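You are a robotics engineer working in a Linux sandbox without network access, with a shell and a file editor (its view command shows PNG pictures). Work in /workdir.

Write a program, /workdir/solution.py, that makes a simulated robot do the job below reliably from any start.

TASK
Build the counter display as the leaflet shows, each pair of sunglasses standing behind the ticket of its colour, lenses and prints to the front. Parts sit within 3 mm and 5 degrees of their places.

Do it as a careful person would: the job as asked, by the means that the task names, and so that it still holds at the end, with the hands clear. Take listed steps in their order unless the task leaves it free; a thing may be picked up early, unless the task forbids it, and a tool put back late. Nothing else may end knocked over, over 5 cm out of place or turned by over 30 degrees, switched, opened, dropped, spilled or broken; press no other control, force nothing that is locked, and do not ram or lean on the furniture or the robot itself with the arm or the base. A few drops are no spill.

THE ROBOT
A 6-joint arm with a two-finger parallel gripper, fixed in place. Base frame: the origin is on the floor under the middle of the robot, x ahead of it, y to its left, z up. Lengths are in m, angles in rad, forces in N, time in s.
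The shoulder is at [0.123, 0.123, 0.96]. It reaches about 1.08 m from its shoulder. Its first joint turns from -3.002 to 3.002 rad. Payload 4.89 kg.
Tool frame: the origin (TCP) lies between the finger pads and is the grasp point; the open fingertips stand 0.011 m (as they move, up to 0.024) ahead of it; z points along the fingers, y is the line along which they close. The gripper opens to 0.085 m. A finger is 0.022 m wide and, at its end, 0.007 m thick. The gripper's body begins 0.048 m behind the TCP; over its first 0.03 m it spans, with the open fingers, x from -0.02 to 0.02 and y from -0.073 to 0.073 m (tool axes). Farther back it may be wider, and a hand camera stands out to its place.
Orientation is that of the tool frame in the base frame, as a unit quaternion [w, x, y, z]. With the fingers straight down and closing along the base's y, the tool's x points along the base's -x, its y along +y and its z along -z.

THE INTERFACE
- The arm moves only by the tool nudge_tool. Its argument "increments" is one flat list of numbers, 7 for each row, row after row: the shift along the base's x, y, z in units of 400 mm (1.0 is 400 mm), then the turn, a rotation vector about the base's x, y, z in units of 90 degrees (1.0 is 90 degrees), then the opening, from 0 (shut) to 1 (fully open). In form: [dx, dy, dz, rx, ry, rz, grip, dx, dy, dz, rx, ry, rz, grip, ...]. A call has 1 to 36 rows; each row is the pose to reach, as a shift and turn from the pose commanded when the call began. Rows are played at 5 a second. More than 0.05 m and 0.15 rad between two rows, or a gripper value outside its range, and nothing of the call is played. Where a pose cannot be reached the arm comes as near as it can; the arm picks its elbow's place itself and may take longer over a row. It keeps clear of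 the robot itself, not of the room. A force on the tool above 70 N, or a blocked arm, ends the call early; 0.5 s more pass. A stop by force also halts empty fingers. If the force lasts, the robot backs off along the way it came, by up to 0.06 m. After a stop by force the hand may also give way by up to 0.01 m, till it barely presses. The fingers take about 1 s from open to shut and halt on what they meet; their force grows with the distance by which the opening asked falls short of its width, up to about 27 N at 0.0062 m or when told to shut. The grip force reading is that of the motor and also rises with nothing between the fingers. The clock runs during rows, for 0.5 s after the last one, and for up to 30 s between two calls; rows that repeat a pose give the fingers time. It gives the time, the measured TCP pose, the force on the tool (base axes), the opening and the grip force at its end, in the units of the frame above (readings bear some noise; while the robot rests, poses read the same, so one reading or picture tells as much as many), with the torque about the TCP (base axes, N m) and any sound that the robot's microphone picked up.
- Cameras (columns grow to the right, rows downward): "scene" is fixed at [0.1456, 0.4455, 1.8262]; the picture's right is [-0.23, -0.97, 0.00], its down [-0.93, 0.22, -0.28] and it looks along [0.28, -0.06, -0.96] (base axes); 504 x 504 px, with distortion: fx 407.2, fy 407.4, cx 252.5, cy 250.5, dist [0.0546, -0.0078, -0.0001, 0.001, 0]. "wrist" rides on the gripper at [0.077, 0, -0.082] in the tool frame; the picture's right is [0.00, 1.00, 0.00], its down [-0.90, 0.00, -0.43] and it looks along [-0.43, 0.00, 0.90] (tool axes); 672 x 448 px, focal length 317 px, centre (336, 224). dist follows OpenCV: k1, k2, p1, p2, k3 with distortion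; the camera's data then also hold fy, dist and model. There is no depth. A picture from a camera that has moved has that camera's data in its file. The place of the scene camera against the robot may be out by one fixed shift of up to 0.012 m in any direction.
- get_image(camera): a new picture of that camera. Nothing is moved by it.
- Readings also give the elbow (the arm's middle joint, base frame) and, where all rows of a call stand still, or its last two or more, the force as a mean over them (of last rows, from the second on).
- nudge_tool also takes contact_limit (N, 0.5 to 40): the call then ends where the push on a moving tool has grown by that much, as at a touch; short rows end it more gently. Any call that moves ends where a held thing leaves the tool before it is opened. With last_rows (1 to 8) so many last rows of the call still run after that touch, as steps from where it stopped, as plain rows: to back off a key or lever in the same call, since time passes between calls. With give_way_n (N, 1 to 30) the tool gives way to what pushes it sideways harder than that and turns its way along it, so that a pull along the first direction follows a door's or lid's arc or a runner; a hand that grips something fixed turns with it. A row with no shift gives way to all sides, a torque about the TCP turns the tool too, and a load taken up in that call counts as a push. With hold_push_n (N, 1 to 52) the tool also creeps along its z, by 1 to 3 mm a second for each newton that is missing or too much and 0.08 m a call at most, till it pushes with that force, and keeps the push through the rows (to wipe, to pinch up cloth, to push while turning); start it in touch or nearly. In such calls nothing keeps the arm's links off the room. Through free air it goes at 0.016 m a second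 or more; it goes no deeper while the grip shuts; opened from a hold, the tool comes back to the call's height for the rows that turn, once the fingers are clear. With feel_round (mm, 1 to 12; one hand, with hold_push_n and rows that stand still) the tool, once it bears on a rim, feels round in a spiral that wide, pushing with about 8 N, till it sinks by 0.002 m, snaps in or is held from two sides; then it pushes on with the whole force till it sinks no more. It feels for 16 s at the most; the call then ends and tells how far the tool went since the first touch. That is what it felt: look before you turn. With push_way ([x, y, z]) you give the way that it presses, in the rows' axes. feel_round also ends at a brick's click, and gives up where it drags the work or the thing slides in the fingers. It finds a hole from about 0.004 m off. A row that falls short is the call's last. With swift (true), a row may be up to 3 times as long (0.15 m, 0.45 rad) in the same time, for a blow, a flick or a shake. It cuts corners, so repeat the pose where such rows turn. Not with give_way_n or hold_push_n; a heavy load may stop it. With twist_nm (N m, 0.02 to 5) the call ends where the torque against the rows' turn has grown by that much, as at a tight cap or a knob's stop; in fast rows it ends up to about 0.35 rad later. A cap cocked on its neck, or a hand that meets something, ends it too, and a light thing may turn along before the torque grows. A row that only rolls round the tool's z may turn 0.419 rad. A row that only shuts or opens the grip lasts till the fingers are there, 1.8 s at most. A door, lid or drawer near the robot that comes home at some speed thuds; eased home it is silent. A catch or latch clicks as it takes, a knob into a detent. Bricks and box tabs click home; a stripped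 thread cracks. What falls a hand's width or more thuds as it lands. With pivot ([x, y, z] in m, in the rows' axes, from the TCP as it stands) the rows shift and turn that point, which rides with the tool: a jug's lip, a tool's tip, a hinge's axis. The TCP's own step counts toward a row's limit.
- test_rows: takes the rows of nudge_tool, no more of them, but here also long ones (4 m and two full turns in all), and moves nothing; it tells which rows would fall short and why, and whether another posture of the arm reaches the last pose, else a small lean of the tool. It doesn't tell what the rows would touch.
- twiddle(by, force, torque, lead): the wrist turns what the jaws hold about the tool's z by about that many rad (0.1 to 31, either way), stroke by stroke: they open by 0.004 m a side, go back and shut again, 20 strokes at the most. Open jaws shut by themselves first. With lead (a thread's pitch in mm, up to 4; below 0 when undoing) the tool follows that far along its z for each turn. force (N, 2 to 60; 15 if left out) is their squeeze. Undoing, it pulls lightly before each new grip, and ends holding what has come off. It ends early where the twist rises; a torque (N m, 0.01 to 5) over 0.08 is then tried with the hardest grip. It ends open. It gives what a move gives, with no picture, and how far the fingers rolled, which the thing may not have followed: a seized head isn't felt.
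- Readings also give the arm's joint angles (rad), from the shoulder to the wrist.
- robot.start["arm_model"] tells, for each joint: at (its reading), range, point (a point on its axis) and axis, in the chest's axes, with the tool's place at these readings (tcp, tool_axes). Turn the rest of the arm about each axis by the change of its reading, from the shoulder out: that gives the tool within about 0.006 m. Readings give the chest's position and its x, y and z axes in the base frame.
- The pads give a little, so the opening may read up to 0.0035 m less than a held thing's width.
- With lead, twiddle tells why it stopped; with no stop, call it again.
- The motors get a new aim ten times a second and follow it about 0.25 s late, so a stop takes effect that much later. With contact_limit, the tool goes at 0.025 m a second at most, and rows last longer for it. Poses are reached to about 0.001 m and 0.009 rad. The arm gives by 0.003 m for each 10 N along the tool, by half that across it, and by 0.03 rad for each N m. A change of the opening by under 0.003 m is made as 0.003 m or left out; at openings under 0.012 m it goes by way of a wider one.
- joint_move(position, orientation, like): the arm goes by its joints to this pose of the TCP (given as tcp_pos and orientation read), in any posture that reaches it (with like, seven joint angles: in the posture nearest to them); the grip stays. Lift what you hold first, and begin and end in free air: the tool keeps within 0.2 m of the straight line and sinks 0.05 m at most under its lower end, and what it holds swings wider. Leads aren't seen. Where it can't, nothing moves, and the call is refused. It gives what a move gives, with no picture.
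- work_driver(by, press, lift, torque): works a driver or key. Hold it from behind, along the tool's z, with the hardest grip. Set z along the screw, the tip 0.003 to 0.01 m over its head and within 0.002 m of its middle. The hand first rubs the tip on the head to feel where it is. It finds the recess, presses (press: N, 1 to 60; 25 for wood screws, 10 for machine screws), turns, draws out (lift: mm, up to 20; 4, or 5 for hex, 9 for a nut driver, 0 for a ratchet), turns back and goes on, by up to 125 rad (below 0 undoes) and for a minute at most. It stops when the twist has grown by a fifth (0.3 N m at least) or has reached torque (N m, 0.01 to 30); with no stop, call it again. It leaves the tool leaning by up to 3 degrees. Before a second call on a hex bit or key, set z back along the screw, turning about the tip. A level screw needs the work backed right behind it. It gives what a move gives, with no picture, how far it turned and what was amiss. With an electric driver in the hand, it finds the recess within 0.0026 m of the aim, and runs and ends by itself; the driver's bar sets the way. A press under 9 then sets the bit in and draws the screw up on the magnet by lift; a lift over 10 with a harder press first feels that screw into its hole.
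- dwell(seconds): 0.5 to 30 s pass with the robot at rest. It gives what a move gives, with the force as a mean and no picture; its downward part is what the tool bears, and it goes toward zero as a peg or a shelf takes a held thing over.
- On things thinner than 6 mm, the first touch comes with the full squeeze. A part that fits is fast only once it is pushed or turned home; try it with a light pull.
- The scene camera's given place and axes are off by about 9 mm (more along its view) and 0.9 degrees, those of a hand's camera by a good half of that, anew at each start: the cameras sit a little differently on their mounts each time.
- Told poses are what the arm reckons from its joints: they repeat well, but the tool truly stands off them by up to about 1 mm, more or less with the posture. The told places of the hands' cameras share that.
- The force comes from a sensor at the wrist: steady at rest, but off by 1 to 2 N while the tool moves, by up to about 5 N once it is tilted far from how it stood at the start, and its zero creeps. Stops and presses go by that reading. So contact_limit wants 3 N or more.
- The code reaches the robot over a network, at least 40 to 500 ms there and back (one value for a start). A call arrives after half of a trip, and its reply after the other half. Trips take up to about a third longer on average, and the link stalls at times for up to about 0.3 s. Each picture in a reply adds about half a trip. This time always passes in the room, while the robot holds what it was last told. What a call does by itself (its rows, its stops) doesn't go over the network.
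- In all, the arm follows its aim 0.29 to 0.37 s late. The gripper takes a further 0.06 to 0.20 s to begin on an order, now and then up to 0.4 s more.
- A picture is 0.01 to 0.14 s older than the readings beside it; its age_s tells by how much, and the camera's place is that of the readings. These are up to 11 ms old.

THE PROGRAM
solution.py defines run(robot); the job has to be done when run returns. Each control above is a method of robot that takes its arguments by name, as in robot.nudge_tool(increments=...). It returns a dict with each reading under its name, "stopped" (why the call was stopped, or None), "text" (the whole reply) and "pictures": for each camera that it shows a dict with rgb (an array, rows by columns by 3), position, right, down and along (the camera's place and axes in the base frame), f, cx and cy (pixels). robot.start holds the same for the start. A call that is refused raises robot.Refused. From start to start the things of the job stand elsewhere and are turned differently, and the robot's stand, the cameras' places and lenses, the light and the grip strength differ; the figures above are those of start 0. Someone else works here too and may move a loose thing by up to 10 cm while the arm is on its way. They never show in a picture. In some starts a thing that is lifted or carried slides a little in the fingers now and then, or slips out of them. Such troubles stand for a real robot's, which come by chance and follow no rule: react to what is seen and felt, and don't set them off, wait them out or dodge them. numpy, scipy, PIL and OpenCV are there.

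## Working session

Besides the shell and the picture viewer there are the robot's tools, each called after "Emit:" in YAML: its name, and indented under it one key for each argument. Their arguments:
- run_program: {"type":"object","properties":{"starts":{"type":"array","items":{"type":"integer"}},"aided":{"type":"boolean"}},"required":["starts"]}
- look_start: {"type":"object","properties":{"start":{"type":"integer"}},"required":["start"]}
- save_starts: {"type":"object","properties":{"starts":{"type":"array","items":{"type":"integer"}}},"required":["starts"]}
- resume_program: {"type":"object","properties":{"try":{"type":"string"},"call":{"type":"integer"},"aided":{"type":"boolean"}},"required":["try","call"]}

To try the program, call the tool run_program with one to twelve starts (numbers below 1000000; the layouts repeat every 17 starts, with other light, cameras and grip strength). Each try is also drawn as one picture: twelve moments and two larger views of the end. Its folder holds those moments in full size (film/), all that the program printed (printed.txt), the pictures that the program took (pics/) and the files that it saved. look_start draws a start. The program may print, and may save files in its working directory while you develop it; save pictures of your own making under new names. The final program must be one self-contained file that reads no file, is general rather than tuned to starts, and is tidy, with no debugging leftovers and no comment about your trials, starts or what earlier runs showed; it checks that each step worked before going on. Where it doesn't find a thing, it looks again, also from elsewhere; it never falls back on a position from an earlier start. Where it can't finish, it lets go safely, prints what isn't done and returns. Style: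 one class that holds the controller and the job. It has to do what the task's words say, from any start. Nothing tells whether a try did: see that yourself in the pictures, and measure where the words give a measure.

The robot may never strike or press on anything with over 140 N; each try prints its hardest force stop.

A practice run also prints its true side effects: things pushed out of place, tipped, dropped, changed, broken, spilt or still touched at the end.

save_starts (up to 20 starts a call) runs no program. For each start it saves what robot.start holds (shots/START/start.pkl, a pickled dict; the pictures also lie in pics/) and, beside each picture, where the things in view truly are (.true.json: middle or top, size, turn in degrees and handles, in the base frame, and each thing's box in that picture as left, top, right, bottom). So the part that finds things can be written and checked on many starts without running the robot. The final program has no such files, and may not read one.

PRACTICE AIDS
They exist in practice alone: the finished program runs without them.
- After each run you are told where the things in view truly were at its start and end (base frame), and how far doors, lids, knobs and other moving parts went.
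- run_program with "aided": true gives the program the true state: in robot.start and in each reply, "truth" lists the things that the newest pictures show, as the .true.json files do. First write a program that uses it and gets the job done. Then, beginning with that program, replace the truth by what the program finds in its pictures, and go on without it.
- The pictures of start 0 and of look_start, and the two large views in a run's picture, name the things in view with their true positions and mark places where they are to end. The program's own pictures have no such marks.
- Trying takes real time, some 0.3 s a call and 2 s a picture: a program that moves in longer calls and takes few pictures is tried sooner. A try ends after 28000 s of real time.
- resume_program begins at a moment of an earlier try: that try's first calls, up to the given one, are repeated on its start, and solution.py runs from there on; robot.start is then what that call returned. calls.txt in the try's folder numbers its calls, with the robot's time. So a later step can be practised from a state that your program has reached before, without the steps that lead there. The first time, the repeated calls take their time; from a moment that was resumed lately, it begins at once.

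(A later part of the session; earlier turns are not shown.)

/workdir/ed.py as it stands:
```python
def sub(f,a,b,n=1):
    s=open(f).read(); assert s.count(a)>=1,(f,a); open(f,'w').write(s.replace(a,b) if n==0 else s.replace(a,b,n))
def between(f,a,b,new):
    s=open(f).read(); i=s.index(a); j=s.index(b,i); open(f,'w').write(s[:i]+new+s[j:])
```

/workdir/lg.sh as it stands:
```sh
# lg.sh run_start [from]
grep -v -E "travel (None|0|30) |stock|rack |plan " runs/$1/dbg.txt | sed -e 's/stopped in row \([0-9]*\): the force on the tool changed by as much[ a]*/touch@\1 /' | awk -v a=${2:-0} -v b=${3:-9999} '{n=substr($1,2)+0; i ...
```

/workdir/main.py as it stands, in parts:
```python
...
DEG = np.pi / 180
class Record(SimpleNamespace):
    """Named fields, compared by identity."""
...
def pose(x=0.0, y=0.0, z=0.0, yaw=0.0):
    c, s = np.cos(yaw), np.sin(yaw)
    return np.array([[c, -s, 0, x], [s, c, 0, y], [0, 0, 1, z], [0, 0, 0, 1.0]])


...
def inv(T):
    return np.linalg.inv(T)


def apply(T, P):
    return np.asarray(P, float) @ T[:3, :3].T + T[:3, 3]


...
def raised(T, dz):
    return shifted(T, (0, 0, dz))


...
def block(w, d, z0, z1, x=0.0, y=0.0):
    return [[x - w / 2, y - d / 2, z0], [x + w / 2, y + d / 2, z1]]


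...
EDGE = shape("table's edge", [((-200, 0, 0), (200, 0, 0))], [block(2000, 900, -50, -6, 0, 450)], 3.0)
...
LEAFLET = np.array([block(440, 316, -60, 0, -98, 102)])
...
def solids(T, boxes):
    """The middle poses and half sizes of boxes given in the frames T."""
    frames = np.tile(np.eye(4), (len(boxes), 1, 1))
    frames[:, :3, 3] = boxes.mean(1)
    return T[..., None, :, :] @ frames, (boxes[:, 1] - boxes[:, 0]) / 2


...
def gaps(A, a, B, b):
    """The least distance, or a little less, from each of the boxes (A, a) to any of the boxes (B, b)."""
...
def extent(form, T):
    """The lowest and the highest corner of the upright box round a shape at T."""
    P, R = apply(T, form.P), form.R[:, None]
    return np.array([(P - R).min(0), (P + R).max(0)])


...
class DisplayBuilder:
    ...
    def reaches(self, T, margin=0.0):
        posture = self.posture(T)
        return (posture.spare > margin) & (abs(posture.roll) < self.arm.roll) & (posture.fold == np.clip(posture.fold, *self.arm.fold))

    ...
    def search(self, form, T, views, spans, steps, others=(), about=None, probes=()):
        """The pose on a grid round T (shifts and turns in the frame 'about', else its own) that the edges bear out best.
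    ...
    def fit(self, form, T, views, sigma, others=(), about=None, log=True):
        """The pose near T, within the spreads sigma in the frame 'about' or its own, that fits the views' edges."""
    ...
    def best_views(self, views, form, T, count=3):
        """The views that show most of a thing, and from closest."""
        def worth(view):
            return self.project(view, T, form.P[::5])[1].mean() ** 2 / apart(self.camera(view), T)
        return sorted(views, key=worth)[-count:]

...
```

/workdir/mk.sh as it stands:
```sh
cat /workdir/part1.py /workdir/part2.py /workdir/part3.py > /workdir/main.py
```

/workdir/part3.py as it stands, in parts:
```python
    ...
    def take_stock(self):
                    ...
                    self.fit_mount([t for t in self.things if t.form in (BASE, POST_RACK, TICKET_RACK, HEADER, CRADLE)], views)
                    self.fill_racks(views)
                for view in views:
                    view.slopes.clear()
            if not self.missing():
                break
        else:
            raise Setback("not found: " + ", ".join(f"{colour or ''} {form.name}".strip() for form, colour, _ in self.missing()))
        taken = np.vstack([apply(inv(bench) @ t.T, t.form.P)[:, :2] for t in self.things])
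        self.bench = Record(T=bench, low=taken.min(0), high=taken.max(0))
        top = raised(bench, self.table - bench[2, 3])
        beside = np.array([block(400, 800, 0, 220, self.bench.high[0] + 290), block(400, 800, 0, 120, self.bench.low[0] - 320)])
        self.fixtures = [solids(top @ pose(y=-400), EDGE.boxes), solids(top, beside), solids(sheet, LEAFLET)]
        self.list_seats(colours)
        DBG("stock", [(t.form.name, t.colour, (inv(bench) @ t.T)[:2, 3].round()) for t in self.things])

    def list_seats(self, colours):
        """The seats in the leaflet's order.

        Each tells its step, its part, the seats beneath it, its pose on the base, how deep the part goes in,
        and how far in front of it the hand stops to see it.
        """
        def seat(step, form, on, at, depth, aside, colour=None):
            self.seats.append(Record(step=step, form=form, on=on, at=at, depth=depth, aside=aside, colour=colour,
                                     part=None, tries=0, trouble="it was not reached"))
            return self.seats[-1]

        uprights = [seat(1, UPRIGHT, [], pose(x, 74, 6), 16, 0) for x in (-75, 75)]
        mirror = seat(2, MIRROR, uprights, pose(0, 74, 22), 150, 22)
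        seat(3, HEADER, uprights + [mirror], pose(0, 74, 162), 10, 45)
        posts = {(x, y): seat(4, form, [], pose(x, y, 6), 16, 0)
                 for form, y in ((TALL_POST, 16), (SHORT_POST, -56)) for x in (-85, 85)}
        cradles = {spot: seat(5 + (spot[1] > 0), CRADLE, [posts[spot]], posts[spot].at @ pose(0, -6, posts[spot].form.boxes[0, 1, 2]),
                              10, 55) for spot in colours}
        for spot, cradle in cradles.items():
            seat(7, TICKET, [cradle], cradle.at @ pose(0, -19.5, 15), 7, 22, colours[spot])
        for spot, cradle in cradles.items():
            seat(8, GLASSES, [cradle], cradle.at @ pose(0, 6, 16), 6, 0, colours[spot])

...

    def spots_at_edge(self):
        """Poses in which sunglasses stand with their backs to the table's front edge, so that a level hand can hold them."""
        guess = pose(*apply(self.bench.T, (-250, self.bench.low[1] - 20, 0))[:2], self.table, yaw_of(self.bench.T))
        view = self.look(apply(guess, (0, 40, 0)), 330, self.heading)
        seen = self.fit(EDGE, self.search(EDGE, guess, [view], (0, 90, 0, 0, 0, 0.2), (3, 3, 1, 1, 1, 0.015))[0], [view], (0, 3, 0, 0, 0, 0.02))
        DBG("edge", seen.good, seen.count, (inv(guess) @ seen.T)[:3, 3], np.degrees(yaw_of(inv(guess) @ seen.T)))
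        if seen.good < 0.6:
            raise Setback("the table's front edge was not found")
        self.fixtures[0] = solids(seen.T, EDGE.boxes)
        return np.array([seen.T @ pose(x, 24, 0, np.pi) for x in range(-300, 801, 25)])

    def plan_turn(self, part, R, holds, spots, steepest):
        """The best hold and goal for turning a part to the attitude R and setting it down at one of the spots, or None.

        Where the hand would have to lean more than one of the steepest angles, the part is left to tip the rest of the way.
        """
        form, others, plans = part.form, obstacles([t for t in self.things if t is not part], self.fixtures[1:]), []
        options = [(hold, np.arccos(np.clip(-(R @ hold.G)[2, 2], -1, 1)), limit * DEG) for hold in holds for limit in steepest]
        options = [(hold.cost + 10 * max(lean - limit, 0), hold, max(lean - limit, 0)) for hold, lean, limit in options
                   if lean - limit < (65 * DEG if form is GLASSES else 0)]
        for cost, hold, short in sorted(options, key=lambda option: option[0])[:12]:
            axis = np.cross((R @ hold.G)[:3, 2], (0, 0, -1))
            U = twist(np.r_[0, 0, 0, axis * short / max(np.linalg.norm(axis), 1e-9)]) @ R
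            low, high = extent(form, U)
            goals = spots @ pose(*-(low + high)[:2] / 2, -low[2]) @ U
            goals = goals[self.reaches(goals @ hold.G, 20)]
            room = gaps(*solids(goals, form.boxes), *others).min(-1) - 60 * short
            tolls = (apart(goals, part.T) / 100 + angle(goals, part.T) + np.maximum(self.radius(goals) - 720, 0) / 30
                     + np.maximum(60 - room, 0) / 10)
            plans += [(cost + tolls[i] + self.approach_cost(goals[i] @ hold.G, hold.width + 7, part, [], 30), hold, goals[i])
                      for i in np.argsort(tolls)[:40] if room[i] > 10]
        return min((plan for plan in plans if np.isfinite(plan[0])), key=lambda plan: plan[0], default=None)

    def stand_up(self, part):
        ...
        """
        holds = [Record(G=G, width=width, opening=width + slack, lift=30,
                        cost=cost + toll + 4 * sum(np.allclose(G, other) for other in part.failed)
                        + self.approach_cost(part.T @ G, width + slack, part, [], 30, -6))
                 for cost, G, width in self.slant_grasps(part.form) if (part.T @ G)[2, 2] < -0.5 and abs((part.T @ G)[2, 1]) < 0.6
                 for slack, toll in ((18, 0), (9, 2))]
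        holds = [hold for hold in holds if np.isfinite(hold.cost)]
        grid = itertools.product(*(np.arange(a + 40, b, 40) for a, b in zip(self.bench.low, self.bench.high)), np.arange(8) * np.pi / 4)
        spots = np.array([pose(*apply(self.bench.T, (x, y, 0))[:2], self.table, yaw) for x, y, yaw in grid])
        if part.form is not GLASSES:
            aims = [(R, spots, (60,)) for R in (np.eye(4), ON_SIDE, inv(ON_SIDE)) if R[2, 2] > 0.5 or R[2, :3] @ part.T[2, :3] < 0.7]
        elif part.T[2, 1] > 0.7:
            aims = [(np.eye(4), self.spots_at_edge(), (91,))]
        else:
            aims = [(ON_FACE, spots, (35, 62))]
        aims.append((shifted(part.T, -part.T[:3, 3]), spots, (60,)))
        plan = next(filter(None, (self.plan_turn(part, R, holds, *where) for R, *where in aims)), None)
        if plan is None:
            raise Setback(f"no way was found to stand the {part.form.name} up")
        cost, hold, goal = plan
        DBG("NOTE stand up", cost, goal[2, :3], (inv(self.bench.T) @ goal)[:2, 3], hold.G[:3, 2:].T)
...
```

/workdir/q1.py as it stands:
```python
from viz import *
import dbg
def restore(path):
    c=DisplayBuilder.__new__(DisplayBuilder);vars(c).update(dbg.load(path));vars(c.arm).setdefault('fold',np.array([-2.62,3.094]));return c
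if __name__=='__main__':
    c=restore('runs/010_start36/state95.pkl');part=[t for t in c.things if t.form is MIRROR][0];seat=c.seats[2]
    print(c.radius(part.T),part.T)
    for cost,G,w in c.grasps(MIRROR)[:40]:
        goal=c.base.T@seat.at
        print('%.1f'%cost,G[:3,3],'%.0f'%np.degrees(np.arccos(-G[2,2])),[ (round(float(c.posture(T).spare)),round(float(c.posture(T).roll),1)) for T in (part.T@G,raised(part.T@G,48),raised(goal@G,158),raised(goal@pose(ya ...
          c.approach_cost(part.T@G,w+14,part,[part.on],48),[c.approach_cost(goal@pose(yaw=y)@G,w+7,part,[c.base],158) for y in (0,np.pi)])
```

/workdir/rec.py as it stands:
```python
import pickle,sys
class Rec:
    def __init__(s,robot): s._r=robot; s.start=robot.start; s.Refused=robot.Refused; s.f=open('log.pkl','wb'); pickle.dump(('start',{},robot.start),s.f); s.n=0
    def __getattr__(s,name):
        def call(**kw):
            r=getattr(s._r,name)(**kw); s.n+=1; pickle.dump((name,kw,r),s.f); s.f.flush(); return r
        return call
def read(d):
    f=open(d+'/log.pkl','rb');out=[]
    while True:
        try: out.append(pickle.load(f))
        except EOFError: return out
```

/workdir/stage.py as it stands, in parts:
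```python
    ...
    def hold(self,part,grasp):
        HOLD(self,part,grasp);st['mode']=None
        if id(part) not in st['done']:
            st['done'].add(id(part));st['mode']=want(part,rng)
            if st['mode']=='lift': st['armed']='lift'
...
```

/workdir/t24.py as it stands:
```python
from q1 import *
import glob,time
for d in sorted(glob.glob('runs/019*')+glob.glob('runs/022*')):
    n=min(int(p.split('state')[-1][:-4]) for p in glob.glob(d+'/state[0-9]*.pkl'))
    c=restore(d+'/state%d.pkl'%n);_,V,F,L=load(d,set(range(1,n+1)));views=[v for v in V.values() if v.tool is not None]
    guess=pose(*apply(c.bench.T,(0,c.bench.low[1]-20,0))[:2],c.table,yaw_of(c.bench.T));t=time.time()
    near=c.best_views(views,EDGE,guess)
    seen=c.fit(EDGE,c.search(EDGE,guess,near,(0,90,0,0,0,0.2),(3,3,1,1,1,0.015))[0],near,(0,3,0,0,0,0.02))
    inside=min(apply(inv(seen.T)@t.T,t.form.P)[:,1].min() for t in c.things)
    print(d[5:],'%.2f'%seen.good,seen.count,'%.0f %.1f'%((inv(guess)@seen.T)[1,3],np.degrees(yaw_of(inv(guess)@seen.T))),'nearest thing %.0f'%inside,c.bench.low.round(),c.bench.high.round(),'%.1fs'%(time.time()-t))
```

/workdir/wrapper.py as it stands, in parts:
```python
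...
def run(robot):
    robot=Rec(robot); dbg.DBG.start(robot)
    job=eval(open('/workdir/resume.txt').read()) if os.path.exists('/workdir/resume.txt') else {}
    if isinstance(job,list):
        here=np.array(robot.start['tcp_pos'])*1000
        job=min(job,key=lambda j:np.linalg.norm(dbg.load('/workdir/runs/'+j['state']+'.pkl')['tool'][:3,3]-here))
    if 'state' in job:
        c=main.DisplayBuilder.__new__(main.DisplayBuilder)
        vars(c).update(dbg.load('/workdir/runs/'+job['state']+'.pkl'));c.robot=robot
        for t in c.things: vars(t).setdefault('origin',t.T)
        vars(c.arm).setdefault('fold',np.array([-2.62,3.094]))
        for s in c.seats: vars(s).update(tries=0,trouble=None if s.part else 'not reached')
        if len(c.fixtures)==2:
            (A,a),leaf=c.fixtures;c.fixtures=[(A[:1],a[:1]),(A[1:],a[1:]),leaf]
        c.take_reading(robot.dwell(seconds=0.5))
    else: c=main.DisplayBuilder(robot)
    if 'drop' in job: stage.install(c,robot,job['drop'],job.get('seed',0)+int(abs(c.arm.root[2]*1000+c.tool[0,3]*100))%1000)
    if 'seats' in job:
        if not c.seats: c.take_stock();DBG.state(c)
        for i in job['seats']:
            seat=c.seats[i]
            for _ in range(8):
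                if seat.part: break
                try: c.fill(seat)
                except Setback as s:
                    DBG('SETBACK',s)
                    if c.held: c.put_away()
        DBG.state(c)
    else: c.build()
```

```bash
cd /workdir; sed -i "s/glob.glob('runs\/019\*')+glob.glob('runs\/022\*')/glob.glob('runs\/02[0-2]*')+glob.glob('runs\/031*')/" t24.py; sed -i "s/^    guess=/    if not hasattr(c,'bench') or len(views)<10: continue\n    guess=/" t24.py; python3 t24.py
```

```text
Traceback (most recent call last):
  File "/workdir/t24.py", line 4, in <module>
    n=min(int(p.split('state')[-1][:-4]) for p in glob.glob(d+'/state[0-9]*.pkl'))
ValueError: min() iterable argument is empty
```

```bash
cd /workdir; sed -i "s/runs\/02\[0-2\]\*/runs\/022*/" t24.py; python3 t24.py
```

```text
022_start59 1.00 375 4 -6.4 nearest thing 29 [-504. -277.] [531. 237.] 0.1s
022_start60 1.00 364 -3 4.1 nearest thing 30 [-465. -287.] [533. 142.] 0.1s
022_start61 1.00 357 32 -3.8 nearest thing 15 [-500. -323.] [504. 145.] 0.1s
022_start62 1.00 351 33 -6.4 nearest thing 24 [-479. -312.] [543. 171.] 0.1s
022_start63 1.00 365 9 1.5 nearest thing 5 [-506. -282.] [544. 113.] 0.1s
022_start64 1.00 376 18 4.1 nearest thing 17 [-483. -296.] [562. 232.] 0.1s
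022_start65 1.00 388 -9 1.4 nearest thing 23 [-500. -275.] [484. 179.] 0.1s
022_start66 1.00 380 -24 1.4 nearest thing 41 [-508. -261.] [551. 239.] 0.1s
022_start67 0.97 367 4 -1.2 nearest thing 18 [-510. -278.] [455. 158.] 0.1s
031_start68 1.00 361 -5 -1.2 nearest thing 28 [-455. -284.] [525. 175.] 0.1s
031_start69 1.00 370 5 4.0 nearest thing 31 [-497. -290.] [580. 165.] 0.1s
031_start70 1.00 363 44 -6.5 nearest thing 8 [-470. -343.] [507. 229.] 0.1s
```

```bash
cd /workdir; cat > t23.py <<'E'
from ed import *
f='part3.py'
between(f,'''        taken = np.vstack(''','''        self.list_seats(colours)''','''        self.measure_bench(bench, views, sheet)
''')
sub(f,'''    def list_seats''','''    def measure_bench(self, bench, views, sheet):
        """Notes the part of the table that the job takes up, the table's front edge, and what the arm has to keep clear of."""
        taken = np.vstack([apply(inv(bench) @ t.T, t.form.P)[:, :2] for t in self.things])
        low, high, top = taken.min(0), taken.max(0), raised(bench, self.table - bench[2, 3])
        guess = top @ pose(y=low[1] - 20)
        views = self.best_views(views, EDGE, guess)
        seen = self.fit(EDGE, self.search(EDGE, guess, views, (0, 90, 0, 0, 0, 0.2), (3, 3, 1, 1, 1, 0.015))[0], views, (0, 3, 0, 0, 0, 0.02))
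        DBG("edge", seen.good)
        found = seen.good > 0.6
        self.bench = Record(T=top, low=low, high=high, edge=seen.T if found else guess @ pose(y=70))
        beside = np.array([block(400, 800, 0, 220, high[0] + 290), block(400, 800, 0, 120, low[0] - 320)])
        self.fixtures = [solids(seen.T if found else guess @ pose(y=-100), EDGE.boxes), solids(top, beside), solids(sheet, LEAFLET)]

    def list_seats''')
between(f,'''    def spots_at_edge''','''    def plan_turn''','')
sub(f,'''            aims = [(np.eye(4), self.spots_at_edge(), (91,))]''','''            aims = [(np.eye(4), np.array([self.bench.edge @ pose(x, 24, 0, np.pi) for x in range(-550, 551, 25)]), (91,))]''')
sub(f,'''        spots = np.array([pose(*apply(self.bench.T, (x, y, 0))[:2], self.table, yaw) for x, y, yaw in grid])
''','''        spots = np.array([self.bench.T @ pose(x, y, 0, yaw) for x, y, yaw in grid])
        spots = spots[(inv(self.bench.edge) @ spots)[:, 1, 3] > 40 + part.form.size.max() * 0.7]
''')
between(f,'''            low, high = extent(form, U)
''','''            tolls = (''','''            foot = form.P[np.argmin(form.P @ U[2, :3])]
            low, high = extent(form, R)
            rest = pose(*-(low + high)[:2] / 2, -low[2]) @ R
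            leaning = pose(*(apply(rest, foot) - apply(U, foot))[:2], -extent(form, U)[0, 2]) @ U
            usable = spots[self.reaches(spots @ leaning @ hold.G, 20)]
            goals = usable @ leaning
            room = np.minimum(*(gaps(*solids(usable @ T, form.boxes), *others).min(-1) for T in (leaning, rest))) - 20 * short
''')
sub('wrapper.py',"        if len(c.fixtures)==2:","""        if not hasattr(c.bench,'edge'):
            top=raised(c.bench.T,c.table-c.bench.T[2,3]);c.bench.T=top;c.bench.edge=top@pose(0,c.bench.low[1]-20+job['edge'][0],0,job['edge'][1]*DEG);c.fixtures[0]=solids(c.bench.edge,EDGE.boxes)
        if len(c.fixtures)==2:""")
E
python3 t23.py && sh mk.sh && cp wrapper.py solution.py; echo "[dict(state='031_start70/state582',seats=[16],edge=(44,-6.5)),dict(state='031_start70/state750',seats=[19],edge=(44,-6.5))]" > resume.txt; python3 -c "import main"
```

```text
(no output)
```

Emit:
resume_program:
  try: "031_start70"
  call: 582
  aided: true

```text
start 70: the program ran to its end; ended at 1587 s after 104 calls; force stops 0; side effects: none; picture: runs/033_start70/film.png
truly, at the start (base frame, m): display base middle [0.573, 0.646, 0.751], turned -40.0 degrees; short post middle [0.87, 0.245, 0.763], turned -169.0 degrees; display cradle middle [0.149, 0.735, 0.751], turned -44.0 degrees; blue ticket middle [0.396, 0.455, 0.757], turned -38.0 degrees; blue sunglasses middle [0.737, 0.419, 0.764], turned -48.0 degrees; short post middle [0.823, 0.164, 0.763], turned -64.0 degrees; display cradle middle [0.26, 0.738, 0.751], turned -38.0 degrees; yellow ticket middle [0.348, 0.491, 0.757], turned -38.0 degrees; yellow sunglasses middle [0.824, 0.503, 0.764], turned -51.0 degrees; tall post middle [0.768, 0.272,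 0.794], turned -44.0 degrees; display cradle middle [0.33, 0.826, 0.751], turned -63.0 degrees; pink ticket middle [0.301, 0.528, 0.757], turned -38.0 degrees; pink sunglasses middle [0.577, 0.272, 0.764], turned -75.0 degrees; tall post middle [0.803, 0.308, 0.794], turned -44.0 degrees; display cradle middle [0.428, 0.945, 0.751], turned 35.0 degrees; green ticket middle [0.443, 0.418, 0.757], turned -38.0 degrees
truly, at the end (base frame, m): display base middle [0.544, 0.612, 0.751], turned -40.0 degrees; display cradle middle [0.57, 0.51, 0.793], turned -39.0 degrees; blue ticket middle [0.426, 0.604, 0.809], turned -40.0 degrees; blue sunglasses middle [0.445, 0.623, 0.822], turned -40.0 degrees; display cradle middle [0.617, 0.565, 0.843], turned -39.0 degrees; yellow ticket middle [0.558, 0.495, 0.809], turned -39.0 degrees; yellow sunglasses middle [0.824, 0.503, 0.764], turned -51.0 degrees; tall post middle [0.49, 0.678, 0.794], turned -40.0 degrees; display cradle middle [0.439, 0.619, 0.793], turned -40.0 degrees; pink ticket middle [0.474, 0.659, 0.859], turned -40.0 degrees; pink sunglasses middle [0.577, 0.272, 0.764], turned -75.0 degrees; display cradle middle [0.486, 0.674, 0.843], turned -40.0 degrees; green ticket middle [0.604, 0.55, 0.859], turned -40.0 degrees; green sunglasses middle [0.68, 0.351, 0.764], turned -50.0 degrees; grooved upright middle [0.534, 0.716, 0.829], turned 140.0 degrees; grooved upright middle [0.649, 0.62, 0.829], turned -40.0 degrees
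```

Emit:
resume_program:
  try: "031_start70"
  call: 750
  aided: true

```text
start 70: the program ran to its end; ended at 1971 s after 118 calls; force stops 0; side effects: none; picture: runs/034_start70/film.png
truly, at the start (base frame, m): display base middle [0.573, 0.646, 0.751], turned -40.0 degrees; short post middle [0.87, 0.245, 0.763], turned -169.0 degrees; display cradle middle [0.149, 0.735, 0.751], turned -44.0 degrees; blue ticket middle [0.396, 0.455, 0.757], turned -38.0 degrees; blue sunglasses middle [0.737, 0.419, 0.764], turned -48.0 degrees; short post middle [0.823, 0.164, 0.763], turned -64.0 degrees; display cradle middle [0.26, 0.738, 0.751], turned -38.0 degrees; yellow ticket middle [0.348, 0.491, 0.757], turned -38.0 degrees; yellow sunglasses middle [0.824, 0.503, 0.764], turned -51.0 degrees; tall post middle [0.768, 0.272, 0.794], turned -44.0 degrees; display cradle middle [0.33, 0.826, 0.751], turned -63.0 degrees; pink ticket middle [0.301, 0.528, 0.757], turned -38.0 degrees; pink sunglasses middle [0.577, 0.272, 0.764], turned -75.0 degrees; tall post middle [0.803, 0.308, 0.794], turned -44.0 degrees; display cradle middle [0.428, 0.945, 0.751], turned 35.0 degrees; green ticket middle [0.443, 0.418, 0.757], turned -38.0 degrees
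truly, at the end (base frame, m): display base middle [0.544, 0.612, 0.751], turned -40.0 degrees; display cradle middle [0.57, 0.51, 0.793], turned -40.0 degrees; blue ticket middle [0.426, 0.604, 0.809], turned -40.0 degrees; blue sunglasses middle [0.766, 0.445, 0.75], turned -40.0 degrees; display cradle middle [0.616, 0.565, 0.843], turned -40.0 degrees; yellow ticket middle [0.558, 0.495, 0.809], turned -40.0 degrees; yellow sunglasses middle [0.573, 0.515, 0.822], turned -41.0 degrees; tall post middle [0.489, 0.678, 0.794], turned -40.0 degrees; display cradle middle [0.439, 0.619, 0.793], turned -40.0 degrees; pink ticket middle [0.474, 0.659, 0.859], turned -40.0 degrees; pink sunglasses middle [0.489, 0.678, 0.872], turned -40.0 degrees; tall post middle [0.62, 0.569, 0.794], turned -130.0 degrees; display cradle middle [0.486, 0.674, 0.843], turned -40.0 degrees; green ticket middle [0.604, 0.55, 0.859], turned -40.0 degrees; green sunglasses middle [0.62, 0.569, 0.872], turned -39.0 degrees; grooved upright middle [0.534, 0.716, 0.829], turned 140.0 degrees
```

```bash
cd /workdir; for r in 033_start70 034_start70; do echo == $r; sh lg.sh $r | grep -v -E "align|anchor|held|base 0|pregrasp|gripped|travel" | uniq | head -40; done
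```

```text
== 033_start70
#1 ===== sunglasses blue [-85.0 -56.0 58.0]
#8 NOTE recover (0.64 0.54 1298 None [28.7 25.2 -13.3] [0.10 -1.00 0.00]) (0.69 0.49 1294 None [28.9 25.6 -13.4] [0.10 -1.00 0.00]) (0.40 0.37 1652 None [28.4 27.7 8.34] 
#8 NOTE stand up 21.4 [0.09 -1.00 0.00] [468.1 -224.7] [[0.00 1.00 -0.00] [-35.0 -24.6 23.6]]
#8 grasp 12.5 [-35.0 -24.6 23.6] 90.0 65.0
#19   move touch@18 [0.24 0.25 7.43] gap 47.3 F [0.00 -0.30 1.60] ()
#19 rested [0.00 -0.30 1.60] [-0.10 -1.58 0.11]
#21 ===== sunglasses blue [-85.0 -56.0 58.0]
#28 NOTE recover (0.58 0.54 1312 None [0.74 0.11 -13.1] [0.10 -1.00 0.00]) (0.66 0.50 1295 None [1.01 0.04 -13.2] [0.10 -1.00 0.10]) (0.66 0.50 1298 None [0.95 0.07 -13.2
#28 NOTE stand up 36.6 [0.88 0.47 0.00] [514.2 -174.1] [[-0.83 0.56 -0.00] [47.1 -18.2 23.6]]
#28 grasp 14.4 [47.1 -18.2 23.6] 90.0 65.0
#41   move touch@19 [0.15 -0.17 6.74] gap 47.3 F [-2.60 1.50 1.40] ()
#41 rested [-2.60 1.50 1.40] [0.77 0.81 -0.03]
#42   move None [0.10 0.10 0.20] gap 54.5 F [-3.00 1.30 1.10] (heard: thud)
#43 ===== sunglasses blue [-85.0 -56.0 58.0]
#50 NOTE recover (0.56 0.48 1991 None [25.5 -49.0 -9.09] [-0.00 1.00 0.00]) (0.54 0.43 1991 None [25.4 -49.1 -8.31] [-0.00 1.00 0.00])
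#56 NOTE recover (0.57 0.45 2030 None [0.07 0.16 -0.27] [0.00 1.00 0.00]) (0.56 0.39 2031 None [0.08 0.19 0.16] [0.00 1.00 0.00]) (0.38 0.33 1319 None [-2.08 1.42 -4.62] 
#56 NOTE stand up 15.9 [0.00 0.00 1.00] [474.6 -348.7] [[0.28 -0.96 -0.00] [-4.81 19.8 33.5]]
#56 grasp 3.92 [-4.81 19.8 33.5] 90.0 24.0
#68   move touch@18 [-0.03 -0.31 7.76] gap 6.50 F [-1.90 1.70 0.80] ()
#68 rested [-1.90 1.70 0.80] [-0.28 0.18 1.79]
#71 ===== sunglasses blue [-85.0 -56.0 58.0]
#79 NOTE recover (0.81 0.58 2097 None [-0.28 -0.26 0.36] [-0.00 -0.00 1.00]) (0.81 0.54 2097 None [-0.28 -0.24 0.41] [-0.00 -0.00 1.00]) (0.51 0.42 2030 None [1.35 -2.25 
#79 grasp 16.8 [29.0 -0.29 52.3] 16.0 47.4
#92 carrier cradle 0.95 254 [-1.13 0.42 -0.00] [-0.20 0.26 -0.61]
#98 insert (0 0) 1.80 [0.30 0.70 0.40] [0.95 0.39 1.80]
#104 placed cradle 901 (0.85 0.67 [-1.06 0.11 0.51] [0.17 0.11 -0.31]) (0.85 0.67 [-1.06 0.11 0.51] [0.17 0.11 -0.31])
#104 placed sunglasses 1192 (0.85 0.52 [0.94 0.75 0.48] [-0.14 0.02 -0.10]) (0.85 0.52 [0.96 0.73 0.55] [-0.15 0.04 -0.10])
== 034_start70
#1 ===== sunglasses green [85.0 16.0 108.0]
#8 NOTE recover (0.61 0.52 1155 None [-89.5 -134.2 -13.2] [0.10 -1.00 0.00]) (0.64 0.49 1178 None [-89.3 -134.0 -12.9] [0.10 -1.00 0.00]) (0.65 0.49 1161 None [-89.4 -134
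#14 NOTE recover (0.65 0.51 1309 None [-0.06 -0.08 0.15] [0.10 -1.00 0.00]) (0.69 0.47 1312 None [0.49 0.15 0.03] [0.10 -1.00 0.10]) (0.56 0.44 1281 None [1.93 1.40 0.19]
#14 NOTE stand up 33.9 [0.88 0.47 0.00] [274.2 -134.1] [[-0.83 0.56 -0.00] [47.1 -18.2 23.6]]
#14 grasp 14.4 [47.1 -18.2 23.6] 90.0 65.0
#25   move touch@19 [-0.20 -0.64 7.14] gap 47.3 F [-1.50 2.10 1.20] ()
#25 rested [-1.50 2.10 1.20] [1.17 0.05 0.08]
#27 ===== sunglasses green [85.0 16.0 108.0]
#34 NOTE recover (0.54 0.46 1856 None [20.8 -51.5 -9.14] [-0.00 1.00 -0.00]) (0.39 0.36 1233 None [19.9 -49.1 -14.0] [0.10 -1.00 -0.00])
#40 NOTE recover (0.54 0.44 2057 None [0.14 0.09 0.01] [-0.00 1.00 -0.00]) (0.57 0.40 2066 None [0.04 0.13 1.10] [0.00 1.00 0.00]) (0.56 0.39 2066 None [0.26 0.07 0.69] [
#40 NOTE stand up 14.9 [0.00 0.00 1.00] [424.9 -343.1] [[0.00 -1.00 -0.00] [0.00 20.4 33.5]]
#40 grasp 2.40 [0.00 20.4 33.5] 90.0 24.0
#53   move touch@19 [0.28 -0.28 7.18] gap 6.50 F [-2.50 0.60 1.20] ()
#53 rested [-2.50 0.60 1.20] [-0.32 -0.01 1.18]
#56 ===== sunglasses green [85.0 16.0 108.0]
#63 NOTE recover (0.80 0.57 2098 None [-1.06 -1.74 0.61] [-0.00 -0.00 1.00]) (0.80 0.57 2098 None [-1.06 -1.74 0.60] [-0.00 -0.00 1.00]) (0.80 0.57 2098 None [-1.06 -1.74
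#63 grasp 12.0 [31.3 -0.29 51.5] 24.0 47.4
#76 carrier cradle 0.90 255 [0.02 0.01 -0.24] [-0.35 -0.12 0.34]
#81 insert (0 0) 2.58 [0.70 0.30 -0.20] [0.59 0.16 2.45]
#87 placed cradle 843 (0.82 0.66 [0.12 0.57 0.65] [-0.01 -0.24 0.01]) (0.82 0.66 [0.12 0.57 0.65] [-0.01 -0.24 0.01])
#87 placed sunglasses 1160 (0.81 0.50 [6.74 1.70 0.95] [-0.31 0.01 -0.23]) (0.81 0.50 [6.75 1.68 1.14] [-0.35 0.13 -0.23])
#87 NOTE askew
#87 SETBACK the sunglasses does not sit right
#87 ===== sunglasses green [85.0 16.0 108.0]
#94 NOTE recover (0.75 0.57 1834 base [-0.13 0.09 0.78] [0.00 -0.00 1.00]) (0.75 0.50 1835 base [-0.14 -0.00 1.05] [0.00 -0.00 1.00]) (0.75 0.49 1833 base [-0.19 0.02 1.0
#94 grasp 12.5 [31.3 -0.29 51.5] 24.0 47.4
#106 carrier cradle 0.99 164 [0.32 0.67 0.30] [-0.04 -0.25 0.00]
#112 insert (0 0) 2.31 [0.70 0.30 -0.20] [-0.44 -0.05 2.39]
#118 placed cradle 789 (0.88 0.69 [0.23 0.95 0.65] [0.56 -0.09 -0.12]) (0.88 0.69 [0.23 0.95 0.65] [0.56 -0.09 -0.12])
#118 placed sunglasses 1158 (0.79 0.51 [0.56 0.92 0.72] [-0.08 0.01 0.37]) (0.79 0.51 [0.59 0.93 0.86] [-0.05 0.16 0.37])
```

```bash
cd /workdir; ls; wc -l part1.py part2.py part3.py main.py; cat resume.txt; cat wrapper.py; cat mk.sh; ls runs | tail -20
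```

```text
K1.npy
__pycache__
base1.npy
core.py
dbg.py
dev.py
e1.py
e10.py
e11.py
e2.py
e3.py
e4.py
e5.py
e6.py
e7.py
e8.py
e9.py
ed.py
exp1.py
explore.py
eye1.npy
g1.py
g2.py
g3.py
g4.py
g5.py
g6.py
g_S.pkl
g_items.pkl
g_p.npy
g_p2.npy
h1.py
h2.py
h3.py
h4.py
h5.py
he1.npy
hset.pkl
hset.py
k1.py
k2.py
lg.sh
m1.py
m2.py
m3.py
m4.py
m5.py
m6.py
m7.py
main.py
main_v1.py
mk.sh
mont.py
off.py
p1.py
p1_v2.py
p1_v3.py
p1_v4.py
p1_v5.py
p1_v6.py
p1_v7.py
p1_v8.py
p2.py
p2_v2.py
p2_v3.py
p2_v4.py
p2_v5.py
p2_v6.py
p2_v7.py
p2_v8.py
p3_v2.py
p3_v3.py
p3_v4.py
p3_v5.py
p3_v6.py
p3_v7.py
p3_v8.py
part1.py
part2.py
part3.py
pics
poses1.pkl
q1.py
rec.py
resume.txt
runs
shots
show.py
sm.py
sm.sh
solution.py
stage.py
start0
sx.sh
t1.py
t10.py
t11.py
t12.py
t13.py
t14.py
t15.py
t16.py
t17.py
t18.py
t19.py
t2.py
t20.py
t21.py
t22.py
t23.py
t24.py
t3.py
t4.py
t5.py
t6.py
t7.py
t8.py
t9.py
te.py
tr.py
truth.py
v
viz.py
wrapper.py
z1.py
z2.py
   407 part1.py
   481 part2.py
   959 part3.py
  1847 main.py
  3694 total
[dict(state='031_start70/state582',seats=[16],edge=(44,-6.5)),dict(state='031_start70/state750',seats=[19],edge=(44,-6.5))]
import sys,os; sys.path.insert(0,'/workdir')
import main,dbg,stage
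from main import *
from rec import Rec
def run(robot):
    robot=Rec(robot); dbg.DBG.start(robot)
    job=eval(open('/workdir/resume.txt').read()) if os.path.exists('/workdir/resume.txt') else {}
    if isinstance(job,list):
        here=np.array(robot.start['tcp_pos'])*1000
        job=min(job,key=lambda j:np.linalg.norm(dbg.load('/workdir/runs/'+j['state']+'.pkl')['tool'][:3,3]-here))
    if 'state' in job:
        c=main.DisplayBuilder.__new__(main.DisplayBuilder)
        vars(c).update(dbg.load('/workdir/runs/'+job['state']+'.pkl'));c.robot=robot
        for t in c.things: vars(t).setdefault('origin',t.T)
        vars(c.arm).setdefault('fold',np.array([-2.62,3.094]))
        for s in c.seats: vars(s).update(tries=0,trouble=None if s.part else 'not reached')
        if not hasattr(c.bench,'edge'):
            top=raised(c.bench.T,c.table-c.bench.T[2,3]);c.bench.T=top;c.bench.edge=top@pose(0,c.bench.low[1]-20+job['edge'][0],0,job['edge'][1]*DEG);c.fixtures[0]=solids(c.bench.edge,EDGE.boxes)
        if len(c.fixtures)==2:
            (A,a),leaf=c.fixtures;c.fixtures=[(A[:1],a[:1]),(A[1:],a[1:]),leaf]
        c.take_reading(robot.dwell(seconds=0.5))
    else: c=main.DisplayBuilder(robot)
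    if 'drop' in job: stage.install(c,robot,job['drop'],job.get('seed',0)+int(abs(c.arm.root[2]*1000+c.tool[0,3]*100))%1000)
    if 'seats' in job:
        if not c.seats: c.take_stock();DBG.state(c)
        for i in job['seats']:
            seat=c.seats[i]
            for _ in range(8):
                if seat.part: break
                try: c.fill(seat)
                except Setback as s:
                    DBG('SETBACK',s)
                    if c.held: c.put_away()
        DBG.state(c)
    else: c.build()
cat /workdir/part1.py /workdir/part2.py /workdir/part3.py > /workdir/main.py
022_start62
022_start63
022_start64
022_start65
022_start66
022_start67
023_start66
024_start64
025_start64
026_start64
027_start62
028_start65
029_start61
030_start62
031_start68
031_start69
031_start70
032_start70
033_start70
034_start70
```

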